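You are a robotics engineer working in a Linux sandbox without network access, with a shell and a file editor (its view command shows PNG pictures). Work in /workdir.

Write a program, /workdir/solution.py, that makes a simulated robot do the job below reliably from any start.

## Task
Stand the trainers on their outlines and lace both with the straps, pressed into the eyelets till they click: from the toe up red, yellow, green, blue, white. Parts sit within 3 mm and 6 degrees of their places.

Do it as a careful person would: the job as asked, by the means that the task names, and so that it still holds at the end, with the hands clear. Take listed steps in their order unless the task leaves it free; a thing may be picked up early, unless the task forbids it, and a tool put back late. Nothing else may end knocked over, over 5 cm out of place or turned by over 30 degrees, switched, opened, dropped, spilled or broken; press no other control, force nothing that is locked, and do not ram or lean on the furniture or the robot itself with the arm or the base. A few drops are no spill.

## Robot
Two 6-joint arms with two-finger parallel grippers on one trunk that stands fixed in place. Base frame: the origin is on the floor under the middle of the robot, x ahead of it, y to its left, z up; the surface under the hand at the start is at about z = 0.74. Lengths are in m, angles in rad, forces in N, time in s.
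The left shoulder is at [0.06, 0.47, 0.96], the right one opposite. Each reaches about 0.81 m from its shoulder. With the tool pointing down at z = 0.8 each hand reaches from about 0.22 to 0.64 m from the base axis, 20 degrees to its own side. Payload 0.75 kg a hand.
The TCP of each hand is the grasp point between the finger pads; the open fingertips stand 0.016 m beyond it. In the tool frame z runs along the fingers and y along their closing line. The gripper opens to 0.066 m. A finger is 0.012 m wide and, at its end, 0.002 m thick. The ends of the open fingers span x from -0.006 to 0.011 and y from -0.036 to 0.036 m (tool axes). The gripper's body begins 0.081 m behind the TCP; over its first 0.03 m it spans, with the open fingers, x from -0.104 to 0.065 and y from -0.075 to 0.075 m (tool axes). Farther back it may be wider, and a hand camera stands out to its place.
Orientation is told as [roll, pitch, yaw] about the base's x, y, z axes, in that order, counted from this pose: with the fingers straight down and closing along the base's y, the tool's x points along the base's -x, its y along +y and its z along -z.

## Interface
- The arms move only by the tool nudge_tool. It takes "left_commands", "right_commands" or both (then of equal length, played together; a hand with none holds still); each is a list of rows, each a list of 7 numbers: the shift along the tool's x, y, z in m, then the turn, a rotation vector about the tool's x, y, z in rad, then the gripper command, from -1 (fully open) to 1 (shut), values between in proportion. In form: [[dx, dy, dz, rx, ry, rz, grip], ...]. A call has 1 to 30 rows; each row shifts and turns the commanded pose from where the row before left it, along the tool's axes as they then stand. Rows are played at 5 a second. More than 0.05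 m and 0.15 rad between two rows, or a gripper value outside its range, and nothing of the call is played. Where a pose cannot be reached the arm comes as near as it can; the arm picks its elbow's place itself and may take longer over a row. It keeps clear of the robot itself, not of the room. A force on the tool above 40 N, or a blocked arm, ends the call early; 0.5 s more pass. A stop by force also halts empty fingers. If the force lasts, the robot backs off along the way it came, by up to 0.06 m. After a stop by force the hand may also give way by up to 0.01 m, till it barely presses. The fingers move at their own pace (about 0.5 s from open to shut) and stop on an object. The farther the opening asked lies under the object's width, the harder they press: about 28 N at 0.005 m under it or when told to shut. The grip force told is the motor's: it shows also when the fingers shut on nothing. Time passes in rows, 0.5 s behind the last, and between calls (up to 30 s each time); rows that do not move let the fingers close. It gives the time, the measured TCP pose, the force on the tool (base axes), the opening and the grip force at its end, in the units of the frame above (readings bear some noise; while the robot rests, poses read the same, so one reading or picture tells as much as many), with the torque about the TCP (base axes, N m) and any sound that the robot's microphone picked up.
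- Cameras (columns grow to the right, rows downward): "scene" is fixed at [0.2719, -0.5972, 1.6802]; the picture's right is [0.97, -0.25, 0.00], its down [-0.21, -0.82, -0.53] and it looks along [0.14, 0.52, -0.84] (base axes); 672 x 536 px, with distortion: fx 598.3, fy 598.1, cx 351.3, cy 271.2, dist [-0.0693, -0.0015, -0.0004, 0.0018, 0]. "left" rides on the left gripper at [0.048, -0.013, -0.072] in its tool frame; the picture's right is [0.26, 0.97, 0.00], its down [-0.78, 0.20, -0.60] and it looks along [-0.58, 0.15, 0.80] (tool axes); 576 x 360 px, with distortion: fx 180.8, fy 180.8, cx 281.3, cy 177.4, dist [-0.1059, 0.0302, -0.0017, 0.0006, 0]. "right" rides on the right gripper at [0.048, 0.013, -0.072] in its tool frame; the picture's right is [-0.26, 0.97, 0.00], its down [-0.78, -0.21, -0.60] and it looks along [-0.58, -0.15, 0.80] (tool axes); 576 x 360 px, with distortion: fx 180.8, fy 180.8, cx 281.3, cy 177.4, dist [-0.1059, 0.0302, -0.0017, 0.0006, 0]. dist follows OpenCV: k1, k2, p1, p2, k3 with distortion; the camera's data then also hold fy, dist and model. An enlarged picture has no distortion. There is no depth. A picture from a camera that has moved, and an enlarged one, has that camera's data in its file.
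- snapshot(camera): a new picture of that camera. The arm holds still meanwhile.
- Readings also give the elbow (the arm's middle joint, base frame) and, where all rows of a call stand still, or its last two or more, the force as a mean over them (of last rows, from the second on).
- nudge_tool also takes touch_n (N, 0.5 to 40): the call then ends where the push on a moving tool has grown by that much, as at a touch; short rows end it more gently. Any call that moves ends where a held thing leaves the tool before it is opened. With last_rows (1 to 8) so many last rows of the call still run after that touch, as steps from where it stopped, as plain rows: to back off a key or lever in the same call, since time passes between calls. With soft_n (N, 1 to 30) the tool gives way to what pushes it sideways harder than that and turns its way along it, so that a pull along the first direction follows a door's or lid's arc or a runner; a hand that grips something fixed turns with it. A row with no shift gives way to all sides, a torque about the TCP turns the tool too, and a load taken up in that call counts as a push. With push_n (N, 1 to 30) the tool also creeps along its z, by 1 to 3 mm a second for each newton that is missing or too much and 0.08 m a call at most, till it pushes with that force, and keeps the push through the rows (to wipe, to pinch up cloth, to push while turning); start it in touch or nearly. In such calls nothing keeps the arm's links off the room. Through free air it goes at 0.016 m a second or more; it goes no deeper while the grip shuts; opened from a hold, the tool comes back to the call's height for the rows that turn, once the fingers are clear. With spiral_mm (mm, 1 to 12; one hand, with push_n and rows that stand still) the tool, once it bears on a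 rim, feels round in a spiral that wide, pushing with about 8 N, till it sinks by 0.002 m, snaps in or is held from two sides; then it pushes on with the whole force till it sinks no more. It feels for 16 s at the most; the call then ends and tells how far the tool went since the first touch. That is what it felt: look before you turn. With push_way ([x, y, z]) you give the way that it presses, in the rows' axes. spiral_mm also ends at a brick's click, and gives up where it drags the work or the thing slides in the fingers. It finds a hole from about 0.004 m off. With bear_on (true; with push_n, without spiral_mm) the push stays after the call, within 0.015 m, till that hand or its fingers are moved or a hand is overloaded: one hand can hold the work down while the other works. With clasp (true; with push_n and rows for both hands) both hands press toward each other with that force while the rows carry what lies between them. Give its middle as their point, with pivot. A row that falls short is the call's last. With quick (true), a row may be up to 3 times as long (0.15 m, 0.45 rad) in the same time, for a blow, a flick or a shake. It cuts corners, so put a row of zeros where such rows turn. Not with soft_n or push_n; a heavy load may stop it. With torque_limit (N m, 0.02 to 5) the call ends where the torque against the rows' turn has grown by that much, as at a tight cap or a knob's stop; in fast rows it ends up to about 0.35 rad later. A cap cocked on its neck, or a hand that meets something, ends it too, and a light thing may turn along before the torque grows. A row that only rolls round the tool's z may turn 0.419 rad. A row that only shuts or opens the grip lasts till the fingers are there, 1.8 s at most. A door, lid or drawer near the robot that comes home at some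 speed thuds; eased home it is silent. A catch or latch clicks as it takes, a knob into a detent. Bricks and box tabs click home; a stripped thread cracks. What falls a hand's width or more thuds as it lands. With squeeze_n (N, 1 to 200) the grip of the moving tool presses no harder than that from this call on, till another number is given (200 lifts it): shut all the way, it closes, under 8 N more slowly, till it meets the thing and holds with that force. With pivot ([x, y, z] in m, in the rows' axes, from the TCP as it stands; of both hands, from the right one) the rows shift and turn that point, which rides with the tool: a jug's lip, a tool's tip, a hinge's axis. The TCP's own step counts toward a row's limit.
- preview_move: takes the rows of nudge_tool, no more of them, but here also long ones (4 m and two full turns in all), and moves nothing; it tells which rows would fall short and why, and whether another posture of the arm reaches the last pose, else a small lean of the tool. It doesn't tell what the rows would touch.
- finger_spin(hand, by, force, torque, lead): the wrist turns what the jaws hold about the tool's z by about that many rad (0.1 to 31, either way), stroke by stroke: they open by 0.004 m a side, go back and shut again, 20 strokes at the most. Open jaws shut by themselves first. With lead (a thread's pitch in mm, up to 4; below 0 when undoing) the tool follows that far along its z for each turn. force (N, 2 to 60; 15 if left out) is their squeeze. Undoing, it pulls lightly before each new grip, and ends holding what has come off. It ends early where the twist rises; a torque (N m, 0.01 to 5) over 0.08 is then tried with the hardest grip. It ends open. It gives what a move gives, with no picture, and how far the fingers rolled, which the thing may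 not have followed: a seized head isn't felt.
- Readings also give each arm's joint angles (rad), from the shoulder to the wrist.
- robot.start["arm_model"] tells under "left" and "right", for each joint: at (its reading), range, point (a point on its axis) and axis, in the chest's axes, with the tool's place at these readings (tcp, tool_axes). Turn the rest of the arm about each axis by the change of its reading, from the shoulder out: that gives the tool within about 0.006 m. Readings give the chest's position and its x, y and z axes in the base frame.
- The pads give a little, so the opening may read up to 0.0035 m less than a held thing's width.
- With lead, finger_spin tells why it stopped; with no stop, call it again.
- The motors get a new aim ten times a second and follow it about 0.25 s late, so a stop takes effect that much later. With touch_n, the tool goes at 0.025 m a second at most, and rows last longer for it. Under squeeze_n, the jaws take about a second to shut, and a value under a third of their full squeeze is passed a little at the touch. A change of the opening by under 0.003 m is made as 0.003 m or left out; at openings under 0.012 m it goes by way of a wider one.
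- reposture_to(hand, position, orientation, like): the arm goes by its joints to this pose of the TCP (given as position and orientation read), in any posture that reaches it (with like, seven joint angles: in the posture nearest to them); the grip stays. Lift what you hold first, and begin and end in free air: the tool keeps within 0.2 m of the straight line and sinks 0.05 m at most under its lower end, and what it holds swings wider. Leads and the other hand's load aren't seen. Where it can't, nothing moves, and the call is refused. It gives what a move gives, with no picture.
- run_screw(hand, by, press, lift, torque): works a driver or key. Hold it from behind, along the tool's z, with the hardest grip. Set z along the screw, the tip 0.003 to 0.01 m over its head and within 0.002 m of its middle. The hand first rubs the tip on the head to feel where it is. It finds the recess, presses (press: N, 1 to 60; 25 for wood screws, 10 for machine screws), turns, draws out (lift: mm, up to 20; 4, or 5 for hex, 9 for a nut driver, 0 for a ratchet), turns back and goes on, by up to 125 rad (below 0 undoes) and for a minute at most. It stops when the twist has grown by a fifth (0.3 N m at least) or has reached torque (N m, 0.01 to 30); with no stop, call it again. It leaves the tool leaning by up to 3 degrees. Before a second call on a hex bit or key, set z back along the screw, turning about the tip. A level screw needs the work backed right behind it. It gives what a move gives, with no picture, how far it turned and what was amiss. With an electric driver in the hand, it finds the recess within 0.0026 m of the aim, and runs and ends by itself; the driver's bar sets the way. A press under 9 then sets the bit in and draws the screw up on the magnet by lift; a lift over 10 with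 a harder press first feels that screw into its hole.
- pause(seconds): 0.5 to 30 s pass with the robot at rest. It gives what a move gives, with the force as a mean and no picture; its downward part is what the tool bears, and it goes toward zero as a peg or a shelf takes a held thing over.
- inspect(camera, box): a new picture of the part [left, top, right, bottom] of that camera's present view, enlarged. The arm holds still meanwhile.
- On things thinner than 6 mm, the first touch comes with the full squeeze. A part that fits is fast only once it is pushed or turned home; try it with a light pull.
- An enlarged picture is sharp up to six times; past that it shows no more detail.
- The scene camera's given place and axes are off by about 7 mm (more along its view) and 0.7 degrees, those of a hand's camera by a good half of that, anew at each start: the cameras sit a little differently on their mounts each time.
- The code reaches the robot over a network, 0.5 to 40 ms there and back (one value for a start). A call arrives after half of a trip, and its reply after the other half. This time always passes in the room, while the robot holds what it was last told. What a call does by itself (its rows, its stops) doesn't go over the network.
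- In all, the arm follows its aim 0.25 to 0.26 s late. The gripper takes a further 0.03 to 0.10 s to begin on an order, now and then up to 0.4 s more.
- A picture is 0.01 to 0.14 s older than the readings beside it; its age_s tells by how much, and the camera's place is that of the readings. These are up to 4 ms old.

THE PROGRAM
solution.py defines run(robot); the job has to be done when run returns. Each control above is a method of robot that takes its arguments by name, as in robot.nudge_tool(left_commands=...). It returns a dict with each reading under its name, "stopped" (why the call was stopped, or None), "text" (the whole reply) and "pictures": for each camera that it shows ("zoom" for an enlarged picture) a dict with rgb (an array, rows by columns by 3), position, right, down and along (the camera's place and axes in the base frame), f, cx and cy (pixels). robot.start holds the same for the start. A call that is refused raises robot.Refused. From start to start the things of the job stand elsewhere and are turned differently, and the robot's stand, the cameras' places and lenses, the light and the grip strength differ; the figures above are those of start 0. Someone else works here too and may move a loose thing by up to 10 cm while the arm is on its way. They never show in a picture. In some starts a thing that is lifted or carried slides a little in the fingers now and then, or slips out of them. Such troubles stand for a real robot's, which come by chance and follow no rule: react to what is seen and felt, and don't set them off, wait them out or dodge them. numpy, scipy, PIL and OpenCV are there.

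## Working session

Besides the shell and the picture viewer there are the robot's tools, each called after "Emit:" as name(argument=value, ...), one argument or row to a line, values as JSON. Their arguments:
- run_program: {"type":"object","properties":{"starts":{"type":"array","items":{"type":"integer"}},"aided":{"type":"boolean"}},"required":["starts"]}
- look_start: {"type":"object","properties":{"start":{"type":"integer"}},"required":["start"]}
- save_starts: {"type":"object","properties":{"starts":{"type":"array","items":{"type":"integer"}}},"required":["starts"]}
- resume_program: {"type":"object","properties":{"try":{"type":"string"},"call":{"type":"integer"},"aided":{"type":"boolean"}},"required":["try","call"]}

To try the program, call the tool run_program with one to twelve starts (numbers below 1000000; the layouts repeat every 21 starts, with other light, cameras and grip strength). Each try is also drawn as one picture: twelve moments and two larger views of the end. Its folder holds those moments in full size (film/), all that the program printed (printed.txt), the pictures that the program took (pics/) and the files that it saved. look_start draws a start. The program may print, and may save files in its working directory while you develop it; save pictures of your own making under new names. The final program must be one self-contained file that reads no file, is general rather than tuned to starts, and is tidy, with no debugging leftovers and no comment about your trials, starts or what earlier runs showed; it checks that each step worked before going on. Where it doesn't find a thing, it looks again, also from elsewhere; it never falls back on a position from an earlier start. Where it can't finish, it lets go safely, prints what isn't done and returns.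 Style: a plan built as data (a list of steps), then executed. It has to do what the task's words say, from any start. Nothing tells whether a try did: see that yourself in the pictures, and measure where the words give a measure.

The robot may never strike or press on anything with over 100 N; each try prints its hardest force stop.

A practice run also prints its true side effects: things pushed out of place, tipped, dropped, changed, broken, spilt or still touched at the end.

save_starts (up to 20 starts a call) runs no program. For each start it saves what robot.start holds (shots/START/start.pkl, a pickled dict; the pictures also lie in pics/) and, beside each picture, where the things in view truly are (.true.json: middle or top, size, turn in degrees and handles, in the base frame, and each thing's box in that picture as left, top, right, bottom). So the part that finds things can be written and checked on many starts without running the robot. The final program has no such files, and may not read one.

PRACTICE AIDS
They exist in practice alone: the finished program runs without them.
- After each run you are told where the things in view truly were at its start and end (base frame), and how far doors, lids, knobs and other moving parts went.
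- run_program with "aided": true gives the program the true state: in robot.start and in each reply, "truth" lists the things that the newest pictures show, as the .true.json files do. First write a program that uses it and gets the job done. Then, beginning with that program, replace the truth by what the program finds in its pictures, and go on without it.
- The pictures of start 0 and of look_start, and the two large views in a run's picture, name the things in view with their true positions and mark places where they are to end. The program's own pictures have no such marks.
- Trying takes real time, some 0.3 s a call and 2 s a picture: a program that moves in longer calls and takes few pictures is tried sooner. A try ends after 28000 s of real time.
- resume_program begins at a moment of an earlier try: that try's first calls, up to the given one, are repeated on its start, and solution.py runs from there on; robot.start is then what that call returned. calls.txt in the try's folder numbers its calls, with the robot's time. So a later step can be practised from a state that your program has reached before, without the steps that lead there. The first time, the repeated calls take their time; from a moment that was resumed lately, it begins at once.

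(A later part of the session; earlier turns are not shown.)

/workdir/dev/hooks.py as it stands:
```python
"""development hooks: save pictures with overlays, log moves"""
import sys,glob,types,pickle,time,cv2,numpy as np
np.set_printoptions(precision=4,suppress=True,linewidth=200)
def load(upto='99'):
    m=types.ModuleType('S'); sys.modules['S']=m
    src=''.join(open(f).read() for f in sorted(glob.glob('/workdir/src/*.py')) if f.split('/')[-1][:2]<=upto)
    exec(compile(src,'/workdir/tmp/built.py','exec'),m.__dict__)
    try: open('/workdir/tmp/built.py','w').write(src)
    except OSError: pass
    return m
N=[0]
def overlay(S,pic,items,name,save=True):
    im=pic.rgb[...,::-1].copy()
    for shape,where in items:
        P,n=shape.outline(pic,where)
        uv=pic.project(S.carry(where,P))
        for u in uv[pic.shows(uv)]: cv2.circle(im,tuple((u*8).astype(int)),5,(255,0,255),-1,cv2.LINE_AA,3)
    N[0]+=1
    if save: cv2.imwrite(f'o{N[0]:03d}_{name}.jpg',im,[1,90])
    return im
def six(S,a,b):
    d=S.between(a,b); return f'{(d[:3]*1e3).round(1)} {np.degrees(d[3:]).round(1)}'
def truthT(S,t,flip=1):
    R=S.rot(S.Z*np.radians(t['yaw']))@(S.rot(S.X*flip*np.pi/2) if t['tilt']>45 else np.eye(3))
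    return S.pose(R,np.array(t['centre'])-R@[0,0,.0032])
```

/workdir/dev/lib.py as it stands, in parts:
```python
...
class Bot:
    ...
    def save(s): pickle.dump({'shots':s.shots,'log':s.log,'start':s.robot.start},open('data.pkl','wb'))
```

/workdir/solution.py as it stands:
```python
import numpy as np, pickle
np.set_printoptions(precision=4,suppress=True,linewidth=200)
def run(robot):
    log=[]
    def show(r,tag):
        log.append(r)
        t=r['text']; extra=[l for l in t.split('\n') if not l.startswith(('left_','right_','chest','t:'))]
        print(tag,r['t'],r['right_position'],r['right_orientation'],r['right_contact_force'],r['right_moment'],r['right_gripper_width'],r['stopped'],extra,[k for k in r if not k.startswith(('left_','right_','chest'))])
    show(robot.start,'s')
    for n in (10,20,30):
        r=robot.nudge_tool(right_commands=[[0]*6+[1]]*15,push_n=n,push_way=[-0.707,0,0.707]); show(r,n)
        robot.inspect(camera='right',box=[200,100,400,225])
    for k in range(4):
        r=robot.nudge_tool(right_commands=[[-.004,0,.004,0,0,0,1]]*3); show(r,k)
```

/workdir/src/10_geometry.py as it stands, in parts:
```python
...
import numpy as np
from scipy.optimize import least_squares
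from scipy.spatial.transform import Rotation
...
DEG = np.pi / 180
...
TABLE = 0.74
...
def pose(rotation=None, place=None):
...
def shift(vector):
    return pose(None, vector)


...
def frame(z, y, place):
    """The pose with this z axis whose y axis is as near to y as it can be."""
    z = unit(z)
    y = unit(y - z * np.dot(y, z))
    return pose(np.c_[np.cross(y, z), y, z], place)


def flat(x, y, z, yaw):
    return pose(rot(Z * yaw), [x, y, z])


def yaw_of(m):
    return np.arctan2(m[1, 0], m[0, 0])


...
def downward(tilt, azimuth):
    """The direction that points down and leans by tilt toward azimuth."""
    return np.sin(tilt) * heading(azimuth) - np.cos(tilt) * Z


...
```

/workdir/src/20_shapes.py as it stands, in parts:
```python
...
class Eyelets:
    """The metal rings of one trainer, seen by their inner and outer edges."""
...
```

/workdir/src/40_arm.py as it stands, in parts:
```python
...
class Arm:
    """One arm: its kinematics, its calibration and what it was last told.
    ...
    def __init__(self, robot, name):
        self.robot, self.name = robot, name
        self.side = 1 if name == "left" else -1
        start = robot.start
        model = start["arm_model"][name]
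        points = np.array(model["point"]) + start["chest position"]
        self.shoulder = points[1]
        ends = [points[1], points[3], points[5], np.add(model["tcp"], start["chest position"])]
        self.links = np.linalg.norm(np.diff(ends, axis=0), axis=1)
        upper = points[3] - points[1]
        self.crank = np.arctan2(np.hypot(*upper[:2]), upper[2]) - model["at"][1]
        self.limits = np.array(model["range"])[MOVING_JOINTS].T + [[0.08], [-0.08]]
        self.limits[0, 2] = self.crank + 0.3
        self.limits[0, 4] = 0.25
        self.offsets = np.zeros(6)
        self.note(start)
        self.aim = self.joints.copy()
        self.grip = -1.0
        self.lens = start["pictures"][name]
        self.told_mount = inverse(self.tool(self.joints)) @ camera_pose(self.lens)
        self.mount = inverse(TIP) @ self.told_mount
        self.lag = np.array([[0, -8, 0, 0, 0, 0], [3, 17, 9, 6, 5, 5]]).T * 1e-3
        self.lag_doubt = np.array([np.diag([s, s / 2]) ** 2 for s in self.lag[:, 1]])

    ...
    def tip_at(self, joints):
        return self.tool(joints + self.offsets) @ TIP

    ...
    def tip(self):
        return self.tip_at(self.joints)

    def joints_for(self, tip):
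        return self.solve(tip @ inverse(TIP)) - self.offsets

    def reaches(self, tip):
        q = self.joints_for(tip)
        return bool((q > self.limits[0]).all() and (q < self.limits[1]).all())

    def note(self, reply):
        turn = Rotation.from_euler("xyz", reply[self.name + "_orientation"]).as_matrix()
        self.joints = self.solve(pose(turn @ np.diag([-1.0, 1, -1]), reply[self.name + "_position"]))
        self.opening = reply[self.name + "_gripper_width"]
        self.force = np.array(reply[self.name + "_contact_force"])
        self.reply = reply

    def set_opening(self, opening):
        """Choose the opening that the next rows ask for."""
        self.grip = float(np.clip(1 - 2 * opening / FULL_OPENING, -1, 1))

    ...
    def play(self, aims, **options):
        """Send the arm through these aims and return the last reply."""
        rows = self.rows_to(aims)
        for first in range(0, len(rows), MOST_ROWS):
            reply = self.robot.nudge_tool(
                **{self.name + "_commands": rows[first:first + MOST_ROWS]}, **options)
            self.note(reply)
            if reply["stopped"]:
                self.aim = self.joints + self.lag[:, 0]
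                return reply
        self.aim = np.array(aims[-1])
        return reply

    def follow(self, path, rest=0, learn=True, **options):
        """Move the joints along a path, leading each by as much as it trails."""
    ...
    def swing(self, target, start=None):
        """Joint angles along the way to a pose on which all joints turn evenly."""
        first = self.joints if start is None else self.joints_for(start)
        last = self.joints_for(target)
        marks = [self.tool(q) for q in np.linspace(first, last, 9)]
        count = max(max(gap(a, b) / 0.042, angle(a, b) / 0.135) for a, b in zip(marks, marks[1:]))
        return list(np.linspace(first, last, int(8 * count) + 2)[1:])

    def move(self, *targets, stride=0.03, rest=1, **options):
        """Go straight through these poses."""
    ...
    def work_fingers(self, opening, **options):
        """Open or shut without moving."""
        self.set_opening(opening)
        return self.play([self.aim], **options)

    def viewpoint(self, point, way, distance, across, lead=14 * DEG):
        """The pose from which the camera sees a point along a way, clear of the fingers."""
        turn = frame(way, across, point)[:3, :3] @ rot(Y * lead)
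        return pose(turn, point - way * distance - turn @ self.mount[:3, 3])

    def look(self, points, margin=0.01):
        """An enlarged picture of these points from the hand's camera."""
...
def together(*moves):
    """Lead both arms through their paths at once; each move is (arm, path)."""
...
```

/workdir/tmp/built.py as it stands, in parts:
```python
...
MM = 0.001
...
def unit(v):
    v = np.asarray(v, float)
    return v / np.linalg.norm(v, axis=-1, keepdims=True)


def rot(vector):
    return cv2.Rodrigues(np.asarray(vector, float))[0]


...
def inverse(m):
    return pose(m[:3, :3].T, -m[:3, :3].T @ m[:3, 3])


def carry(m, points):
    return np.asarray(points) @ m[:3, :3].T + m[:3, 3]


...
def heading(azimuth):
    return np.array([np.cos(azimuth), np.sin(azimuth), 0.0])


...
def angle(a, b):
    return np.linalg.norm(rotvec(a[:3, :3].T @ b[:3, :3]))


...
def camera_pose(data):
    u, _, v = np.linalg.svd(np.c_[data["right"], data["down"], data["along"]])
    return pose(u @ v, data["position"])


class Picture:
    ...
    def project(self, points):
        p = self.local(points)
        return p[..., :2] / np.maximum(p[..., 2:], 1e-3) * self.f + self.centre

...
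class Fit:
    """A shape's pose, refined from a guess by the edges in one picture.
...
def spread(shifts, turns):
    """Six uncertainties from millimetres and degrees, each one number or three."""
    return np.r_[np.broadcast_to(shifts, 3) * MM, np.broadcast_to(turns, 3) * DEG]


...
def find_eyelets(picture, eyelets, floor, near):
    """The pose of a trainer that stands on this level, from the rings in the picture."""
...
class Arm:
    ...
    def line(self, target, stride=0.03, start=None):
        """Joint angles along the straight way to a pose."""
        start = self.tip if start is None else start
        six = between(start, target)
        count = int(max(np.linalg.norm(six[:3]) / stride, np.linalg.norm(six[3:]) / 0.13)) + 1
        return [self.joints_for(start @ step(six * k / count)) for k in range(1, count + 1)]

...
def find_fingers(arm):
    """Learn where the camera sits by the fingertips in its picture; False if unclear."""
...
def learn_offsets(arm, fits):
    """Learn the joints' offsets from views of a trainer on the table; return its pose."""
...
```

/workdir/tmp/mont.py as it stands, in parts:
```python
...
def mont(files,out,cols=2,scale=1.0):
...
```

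View /workdir/tmp/m.jpg

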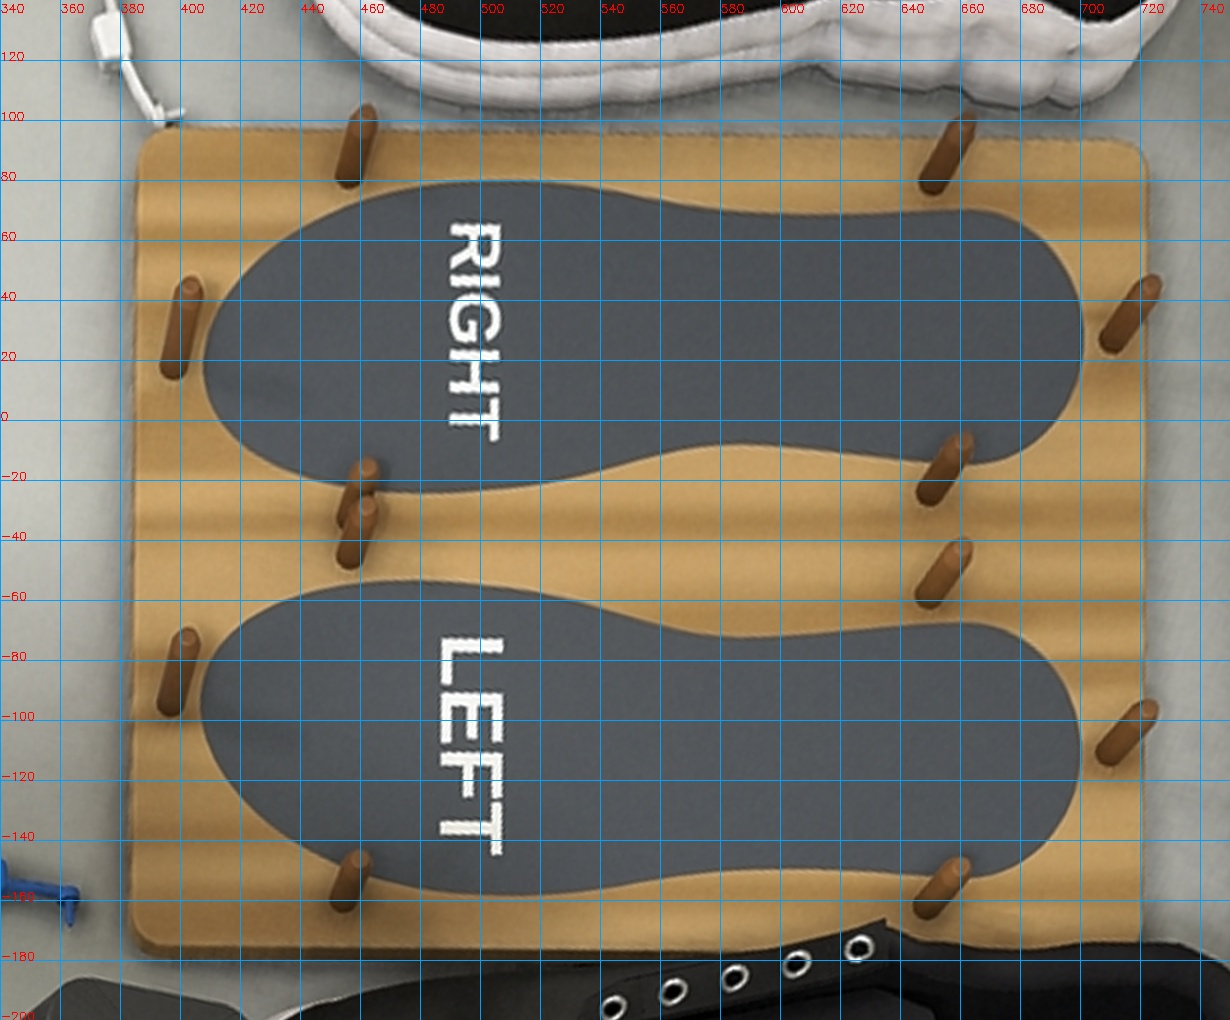

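```bash
cd /workdir && cat > tmp/r4.py <<'E'
import sys; sys.path.insert(0,'/workdir/dev'); sys.path.insert(0,'/workdir/tmp')
from hooks import *; from mont import mont
S=load(); globals().update({k:v for k,v in S.__dict__.items() if not k.startswith('__')})
from scipy.interpolate import CubicSpline
im=cv2.imread('tmp/board.png'); b=cv2.GaussianBlur(im.astype(np.float32),(0,0),1.5); L=(b[...,0]-b[...,2])/(b.sum(2)+60)*2; k=3
print(L[400,600],L[520,700],L[300,400])
m=(L>-0.2)&(b.max(2)>45)
n,l,st,c=cv2.connectedComponentsWithStats(cv2.morphologyEx(m.astype(np.uint8),cv2.MORPH_OPEN,np.ones((9,9))))
C=[]
for i in range(1,n):
    if 50000<st[i,4]<300000 and st[i,2]<1000:
        q=max(cv2.findContours((l==i).astype(np.uint8),cv2.RETR_EXTERNAL,cv2.CHAIN_APPROX_NONE)[0],key=len)[:,0]; C.append(np.c_[340+q[:,0]/k,140-q[:,1]/k])
from scipy.spatial import cKDTree
Rr,Ll=C
def tf(P,x): return (P-x[:2])@rot(Z*x[2])[:2,:2]
f=lambda x: cKDTree(tf(Ll,np.r_[553.5,x])).query(tf(Rr,np.r_[553.5,x])*[1,-1])[0]
x=least_squares(f,[-39,0.0],loss='soft_l1',x_scale=[1,.01]).x; print(x,np.median(f(x)))
A=np.r_[tf(Ll,np.r_[553.5,x]),tf(Rr,np.r_[553.5,x])*[1,-1]]; print(A.min(0),A.max(0),(A.min(0)+A.max(0))/2)
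cen=(A.min(0)+A.max(0))/2; A=A-cen
# periodic spline through N knots
ang=np.linspace(0,2*np.pi,21)[:-1]; K=[]
th=np.arctan2(A[:,1]/52,A[:,0]/146)
for a in ang: K.append(np.median(A[abs(np.angle(np.exp(1j*(th-a))))<.01],0))
K=np.array(K); 
def curve(K,n=3000): return CubicSpline(np.arange(len(K)+1),np.r_[K,K[:1]],bc_type='periodic')(np.linspace(0,len(K),n,endpoint=False))
d=unit(K/[146,52]**np.array(2))
r=least_squares(lambda x: np.r_[cKDTree(curve(K+d*x[:,None],8000)).query(A[::3])[0],x*.1],np.zeros(len(K)),loss='soft_l1',f_scale=.3,diff_step=None)
K=K+d*r.x[:,None]; print(np.percentile(r.fun,[50,90,99])); print(K.round(1).tolist()); np.save('tmp/knots.npy',K)
for p in [(397.5,18),(456,82),(651,80),(711.5,27),(650,-24),(457,-32.5),(397,-94.5),(454.5,-159.5),(649,-162),(710,-111),(649.5,-58),(456.5,-45.5)]:
    q=tf(np.array(p),np.r_[553.5,x]); q[1]=-abs(q[1]); print((q-cen).round(1),end=' ')
E
python tmp/r4.py
```

```text
0.046518415 -0.42198265 0.04201941
[-39.6858  -0.0117] 0.2850872032834403
[-146.5236 -119.142 ] [147.3541 -14.7519] [  0.4152 -66.9469]
[0.2413 1.6927 7.8891]
[[147.2, -0.1], [142.1, 16.1], [130.0, 34.9], [77.8, 38.1], [31.4, 34.4], [0.1, 40.0], [-45.9, 50.3], [-100.6, 50.0], [-135.3, 35.1], [-145.8, 16.9], [-144.9, -0.1], [-136.6, -15.7], [-120.5, -31.2], [-91.7, -45.4], [-47.3, -52.0], [-0.1, -47.3], [38.6, -41.9], [88.3, -43.1], [133.4, -36.0], [143.3, -16.2]]
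[-157.1   11.1] [-99.3 -53.6] [ 95.7 -53.9] [156.8  -1.6] [95.9 50.1] [-97.   60.9] [-156.3   10.3] [-98. -54.] [ 96.5 -54.2] [156.9  -2.5] [95.8 49.8] [-97.3  60. ] 
```

```bash
cd /workdir && python - <<'E'
s=open('tmp/r4.py').read()
i=s.index('# periodic spline'); j=s.index('for p in [(397.5')
s=s[:i]+'''
N=24; ang=np.linspace(0,2*np.pi,N+1); 
def curve(K,n=8000):
    t=np.linspace(0,2*np.pi,n,endpoint=False); return np.c_[K[-1]*np.cos(t),CubicSpline(ang,np.r_[K[:N],K[0]],bc_type='periodic')(t)]
K=np.r_[50*np.sin(ang[:N]),146.7]
r=least_squares(lambda x: cKDTree(curve(x)).query(A[::3])[0],K,loss='soft_l1',f_scale=.3,diff_step=1e-2*0+None if 0 else None)
for it in range(3): r=least_squares(lambda x: cKDTree(curve(x)).query(A[::2])[0],r.x,loss='soft_l1',f_scale=.3)
K=r.x; print(np.percentile(r.fun,[50,90,99])); print(K.round(1).tolist())
'''+s[j:]
open('tmp/r4.py','w').write(s)
E
python tmp/r4.py | tail -3
```

```text
[0.2224 0.5667 8.5506]
[-1.7, 18.3, 35.4, 39.6, 37.8, 34.5, 39.8, 49.3, 51.9, 49.4, 41.1, 27.7, 10.7, -7.9, -26.2, -40.8, -49.8, -51.9, -47.1, -42.1, -42.5, -43.6, -39.0, -21.9, 146.6]
[-157.1   11.1] [-99.3 -53.6] [ 95.7 -53.9] [156.8  -1.6] [95.9 50.1] [-97.   60.9] [-156.3   10.3] [-98. -54.] [ 96.5 -54.2] [156.9  -2.5] [95.8 49.8] [-97.3  60. ] 
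```

```bash
cd /workdir && cat > tmp/r5.py <<'E'
import sys,json,glob; sys.path.insert(0,'/workdir/dev'); sys.path.insert(0,'/workdir/tmp')
from hooks import *; from mont import mont
S=load(); globals().update({k:v for k,v in S.__dict__.items() if not k.startswith('__')})
def ortho(d,k=1.0):
    C=camera_pose(d); xs=np.arange(150,900,1/k); ys=np.arange(680,-620,-1/k); gx,gy=np.meshgrid(xs,ys)
    P=carry(inverse(C),np.stack([gx,gy,gx*0+740],-1).reshape(-1,3)*MM)
    K=np.array([[d['f'],0,d['cx']],[0,d['fy'],d['cy']],[0,0,1]]); uv=cv2.projectPoints(P,np.zeros(3),np.zeros(3),K,np.array(d['dist'],float))[0].reshape(*gx.shape,2).astype(np.float32)
    return cv2.remap(d['rgb'][...,::-1].copy(),uv[...,0],uv[...,1],cv2.INTER_CUBIC)
ims=[]; k=.8
for s in(0,4,12):
    d=pickle.load(open(f'shots/{s}/start.pkl','rb'))['pictures']['scene']; print(d['position']); ims.append(ortho(d,k))
col=dict(red=(0,0,255),yellow=(0,255,255),green=(0,200,0),blue=(255,80,0),white=(255,0,255))
oth={}
for i in range(20):
    T={}
    for f in glob.glob(f'shots/{i}/pics/*.true.json'):
        for x in json.load(open(f))['things']: T[x['name'],tuple(x['centre'])]=x
    for x in T.values():
        c=np.array(x['centre'])-[0,.05*(i==7),0]
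        if 'strap' in x['name']:
            h=heading(np.radians(x['yaw']))*.03; a,b=[(int((p[0]*1e3-150)*k),int((680-p[1]*1e3)*k)) for p in(c-h,c+h)]
            cv2.line(ims[0],a,b,col[x['name'].split()[0]],2 if c[2]<.75 else 1,cv2.LINE_AA)
        elif 'trainer' not in x['name']: oth.setdefault(x['name'],set()).add((*c.round(2).tolist(),x['foot_top_z'][1]))
for n,v in oth.items(): print(n,len(v),sorted(v)[:2])
mont(ims,'tmp/m.jpg',3,1)
E
python tmp/r5.py
```

```text
[ 0.2719 -0.5972  1.6802]
[-0.2153  0.6445  1.9831]
[ 0.1993 -1.0786  1.6018]
pleated air filter 1 [(0.44, -0.53, 0.75, 0.76)]
cartridge cap 1 [(0.6, -0.46, 0.75, 0.767)]
filter grille 1 [(0.52, -0.53, 0.75, 0.755)]
shoe nozzle 1 [(0.61, -0.53, 0.77, 0.809)]
blue foam bottle 1 [(0.53, 0.42, 0.79, 0.846)]
```

View /workdir/tmp/m.jpg

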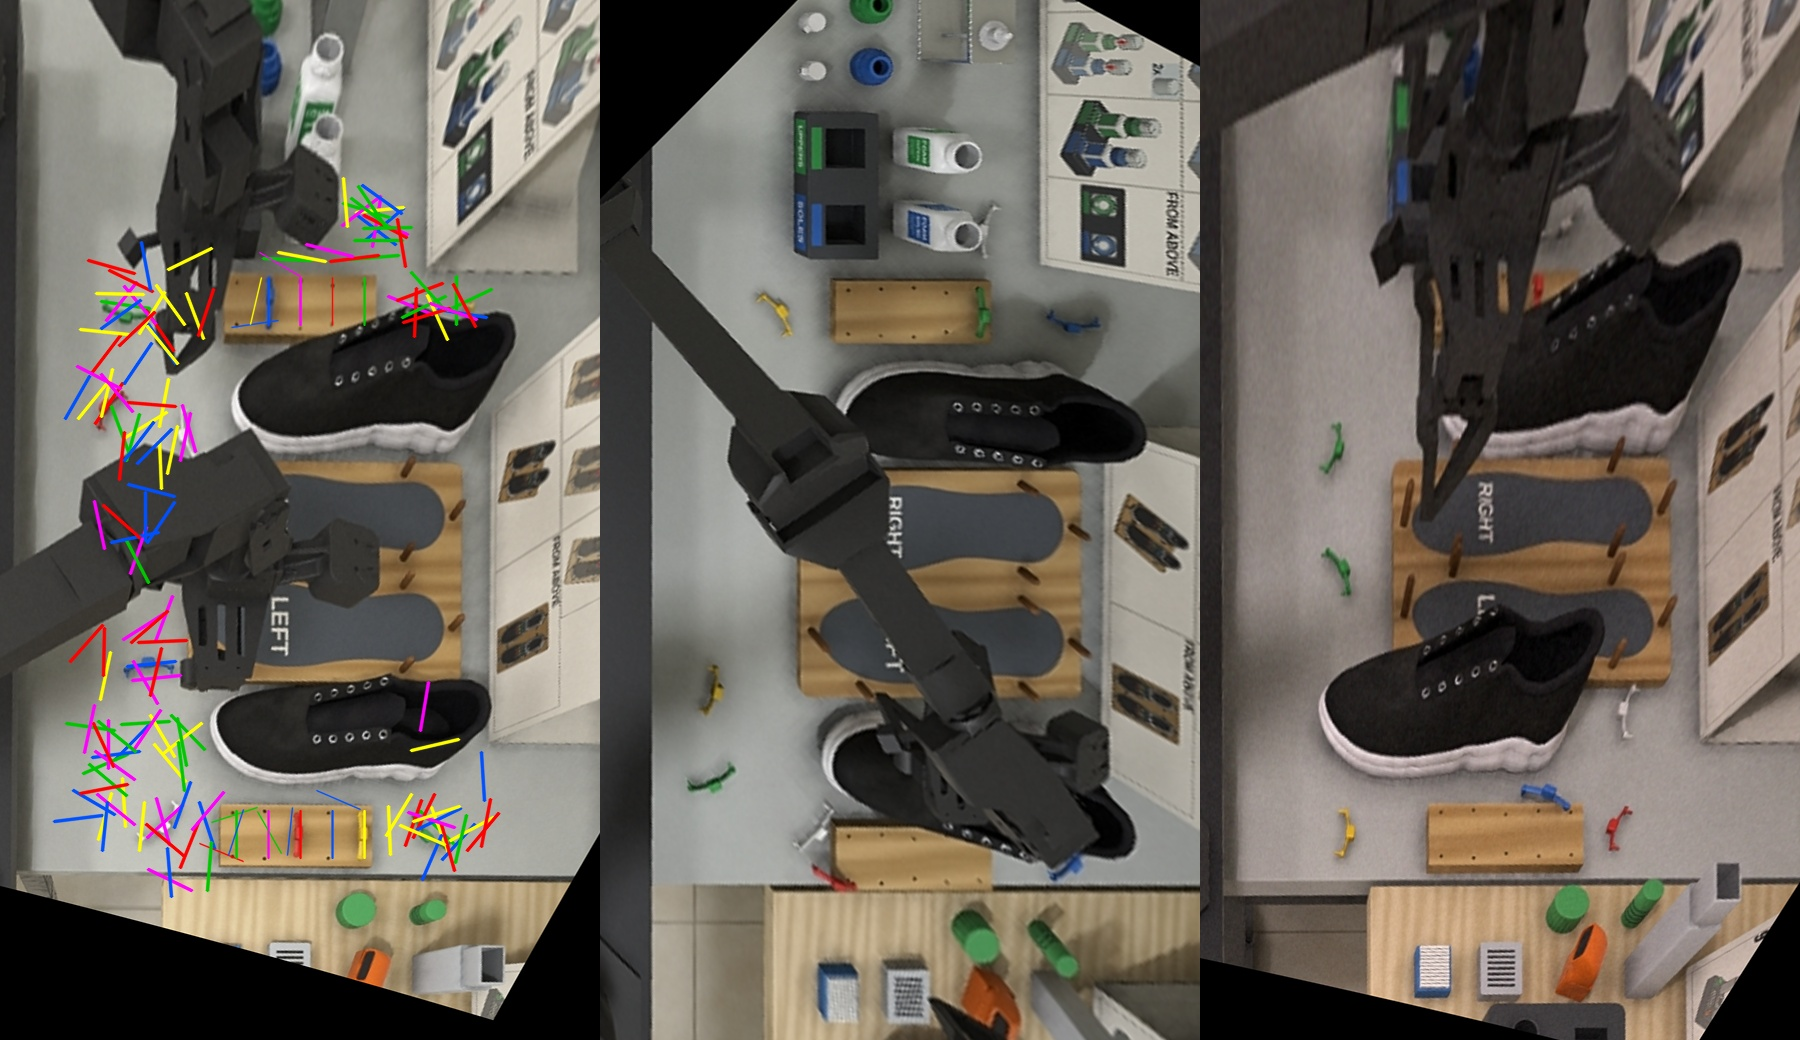

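```bash
cd /workdir
python - <<'E'
s=open('/workdir/src/20_shapes.py').read()
s=s.replace("import","import") + '''
class Outline:
    """A sole's outline painted on the board, in the axes of the trainer that belongs there."""

    SIDES = [-1.7, 18.3, 35.4, 39.6, 37.8, 34.5, 39.8, 49.3, 51.9, 49.4, 41.1, 27.7, 10.7,
             -7.9, -26.2, -40.8, -49.8, -51.9, -47.1, -42.1, -42.5, -43.6, -39.0, -21.9, -1.7]

    def __init__(self, mirrored):
        side = CubicSpline(np.linspace(0, 2 * np.pi, len(self.SIDES)), self.SIDES, bc_type="periodic")
        t = np.linspace(0, 2 * np.pi, 160, endpoint=False)
        mirror = [1, -1 if mirrored else 1, 1]
        self.points = np.c_[146.6 * np.cos(t), side(t), 0 * t] * mirror * MM
        self.outward = unit(np.c_[side(t, 1), 146.6 * np.sin(t), 0 * t]) * mirror

    def outline(self, picture, where):
        along = np.cross(Z, self.outward)
        uv, beside, out = (picture.project(carry(where, self.points + 1e-4 * way))
                           for way in (0, along, self.outward))
        normals = unit(beside - uv)[:, ::-1] * [1, -1]
        return self.points, normals * np.sign((normals * (out - uv)).sum(1))[:, None]

'''
open('/workdir/src/20_shapes.py','w').write(s)
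s=open('/workdir/src/10_geometry.py').read()
s=s.replace("from scipy.optimize","from scipy.interpolate import CubicSpline\nfrom scipy.optimize")
open('/workdir/src/10_geometry.py','w').write(s)
s=open('/workdir/src/40_arm.py').read()
s=s.replace("                self.aim = self.joints + self.lag[:, 0]\n","                self.aim = self.joints\n")
open('/workdir/src/40_arm.py','w').write(s)
E
cat >> dev/hooks.py <<'E'
class Rec:
    """records every call; optionally replays the first n calls of an earlier record"""
    def __init__(s,robot,replay=None,n=0):
        s.robot=robot; s.out=open('rec.pkl','wb'); s.k=0; s.n=n; s.Refused=getattr(robot,'Refused',Exception)
        s.old=read_rec(replay) if replay else None
        s.start=unpack(s.old[0][2]) if replay else robot.start
        s.put('start',{},s.start)
    def put(s,name,kw,r):
        if 'pictures' in r: r=dict(r,pictures={c:dict(p,rgb=cv2.imencode('.png',p['rgb'],[cv2.IMWRITE_PNG_COMPRESSION,1])[1]) for c,p in r['pictures'].items()})
        pickle.dump((name,kw,r),s.out); s.out.flush()
    def __getattr__(s,name):
        def call(**kw):
            s.k+=1
            if s.k<=s.n:
                assert s.old[s.k][0]==name,(s.k,name,s.old[s.k][0]); pickle.dump(s.old[s.k],s.out); return unpack(s.old[s.k][2])
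            r=getattr(s.robot,name)(**kw); s.put(name,kw,r); return r
        return call
def unpack(r):
    return dict(r,pictures={c:dict(p,rgb=cv2.imdecode(p['rgb'],1)) for c,p in r['pictures'].items()}) if 'pictures' in r else r
def read_rec(path):
    out=[]; f=open(path if path.endswith('.pkl') else f'/workdir/runs/{path}/rec.pkl','rb')
    while True:
        try: out.append(pickle.load(f))
        except (EOFError,pickle.UnpicklingError): return out
E
cat > dev/e2.py <<'E'
import sys; sys.path.insert(0,'/workdir/dev')
from hooks import *
S=load(); globals().update({k:v for k,v in S.__dict__.items() if not k.startswith('__')})
from e1 import st
def run(robot):
    robot=Rec(robot); log=[]
    arms=[Arm(robot,'left'),Arm(robot,'right')]; tr={t['name']:t for t in robot.start['truth']}
    together(*[(a,a.swing(frame(-Z,Y,[0.25,a.side*0.3,0.95]))) for a in arms])
    for a in arms: m=a.mount; print('fingers',find_fingers(a),six(S,m,a.mount))
    dy=0.05*(tr['washed left trainer']['centre'][1]>-.21)
    for a in arms:
        c=np.r_[tr['washed right trainer' if a.side>0 else 'washed left trainer']['centre'][:2],0.84]; E=Eyelets(a.side>0); O=Outline(a.side>0); F=[]; B=[]
        for tilt,az,dist in[(22,15,.13),(55,-15,.12),(50,55,.2),(25,-20,.25)]:
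            tg=a.viewpoint(c,downward(tilt*DEG,-a.side*az*DEG),dist+.03,heading((90-a.side*az)*DEG),17*DEG)
            if not a.reaches(tg): print('skip'); continue
            a.follow(a.swing(tg),2)
            p=a.look(c,0.06); g=find_eyelets(p,E,TABLE,c)
            if g is None: print('no eyelets'); overlay(S,p,[],'no'); continue
            f=Fit(p,E,'white',g,spread(10,5),1.0*MM); print('eye %.2f'%f.support,f.pose[:3,3]); F+=[f]*int(f.support>.7); overlay(S,p,[(E,f.pose)],'eye')
        shoe=learn_offsets(a,F); print(np.degrees(a.offsets).round(2),shoe[:3,3],np.degrees(yaw_of(shoe)))
        b=flat(0.564,-0.03+dy+a.side*0.067,0.75,0)
        for tilt,az,dist in[(35,35,.27),(45,0,.3),(30,10,.33)]:
            tg=a.viewpoint(b[:3,3],downward(tilt*DEG,-a.side*az*DEG),dist,heading((90-a.side*az)*DEG),24*DEG)
            if not a.reaches(tg): print('skip'); continue
            a.follow(a.swing(tg),2); p=a.look(carry(b,O.points),0.02)
            f=Fit(p,O,'paint',b,spread([20,20,10],[3,3,5]),25*MM,0.05); f=Fit(p,O,'paint',f.pose,spread([20,20,10],[3,3,5]),8*MM,0.05); print('board %.2f'%f.support,f.count,six(S,b,f.pose)); B.append(f); overlay(S,p,[(O,f.pose)],'board')
        log.append((a.name,a.mount,[[(f.picture.joints,inverse(f.picture.pose)@f.pose,f.information,f.support) for f in G] for G in(F,B)])); pickle.dump(log,open('views.pkl','wb'))
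        # friction data
        rng=np.random.default_rng(1); q0=a.joints_for(frame(downward(54*DEG,0),Y,b[:3,3]+[0,0,0.17])); a.follow(a.swing(a.tip_at(q0)),2); J=[]
        for k in range(24):
            way=rng.choice([-1,1],6); aim=q0+a.lag[:,0]+way*(np.array([3,17,9,6,5,5])+rng.uniform(-1,1,6)*[3,8,6,4,4,4])*1e-3
            a.play([aim]); row=[aim,a.joints,np.r_[a.force,a.reply[a.name+'_moment']]]
            for _ in range(2): a.note(robot.pause(seconds=0.5)); row+=[a.joints,np.r_[a.force,a.reply[a.name+'_moment']]]
            J.append(row)
        np.save(f'fric_{a.name}.npy',J)
        # flap grasp
        tg=a.viewpoint(c,downward(40*DEG,0),.16,Y,17*DEG); a.follow(a.swing(tg),2)
        p=a.look(c,0.06); shoe=Fit(p,E,'white',find_eyelets(p,E,TABLE,c),spread(10,2),1.0*MM).pose
        hold=frame(downward(30*DEG,0),Y,[0.003,a.side*0.0295,0.0925]); a.set_opening(0.022)
        for back in(0.03,0.016):
            a.move(shoe@hold@shift(-Z*back)); p=a.look(carry(shoe,E.points),0.01); f=Fit(p,E,'white',shoe,spread(5,1),2.5*MM); print('pre %.2f'%f.support,six(S,shoe,f.pose)); shoe=f.pose; overlay(S,p,[(E,shoe)],'pre')
        tg=shoe@hold; a.move(tg,stride=0.004,learn=False); st(a,'in',tg); a.work_fingers(0); st(a,'shut',tg)
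        def seen(tag,g):
            p=a.look(carry(g,E.points),0.03); f=Fit(p,E,'white',g,spread(5,5),3*MM); print(tag,'%.2f'%f.support,six(S,inverse(hold),inverse(p.tip)@f.pose)); overlay(S,p,[(E,f.pose)],tag); return inverse(p.tip)@f.pose
        ih=seen('shut',shoe); a.move(shift(Z*0.02)@tg,stride=0.005,learn=False); st(a,'lift',tg); ih=seen('lift',a.tip@ih)
        a.move(shift(Z*0.045)@tg,stride=0.005,learn=False); st(a,'lift',tg); ih=seen('lift',a.tip@ih); robot.inspect(camera='scene',box=[112,90,560,446]); robot.pause(seconds=5); ih=seen('lift',a.tip@ih)
        a.move(tg,stride=0.005,learn=False); a.work_fingers(0.022); a.move(tg@shift(-Z*0.05)); a.set_opening(0.066); a.follow(a.swing(frame(-Z,Y,[0.25,a.side*0.3,0.95])))
E
printf "import sys; sys.path.insert(0,'/workdir/dev')\nfrom e2 import run\n" > solution.py
```

```text
(no output)
```

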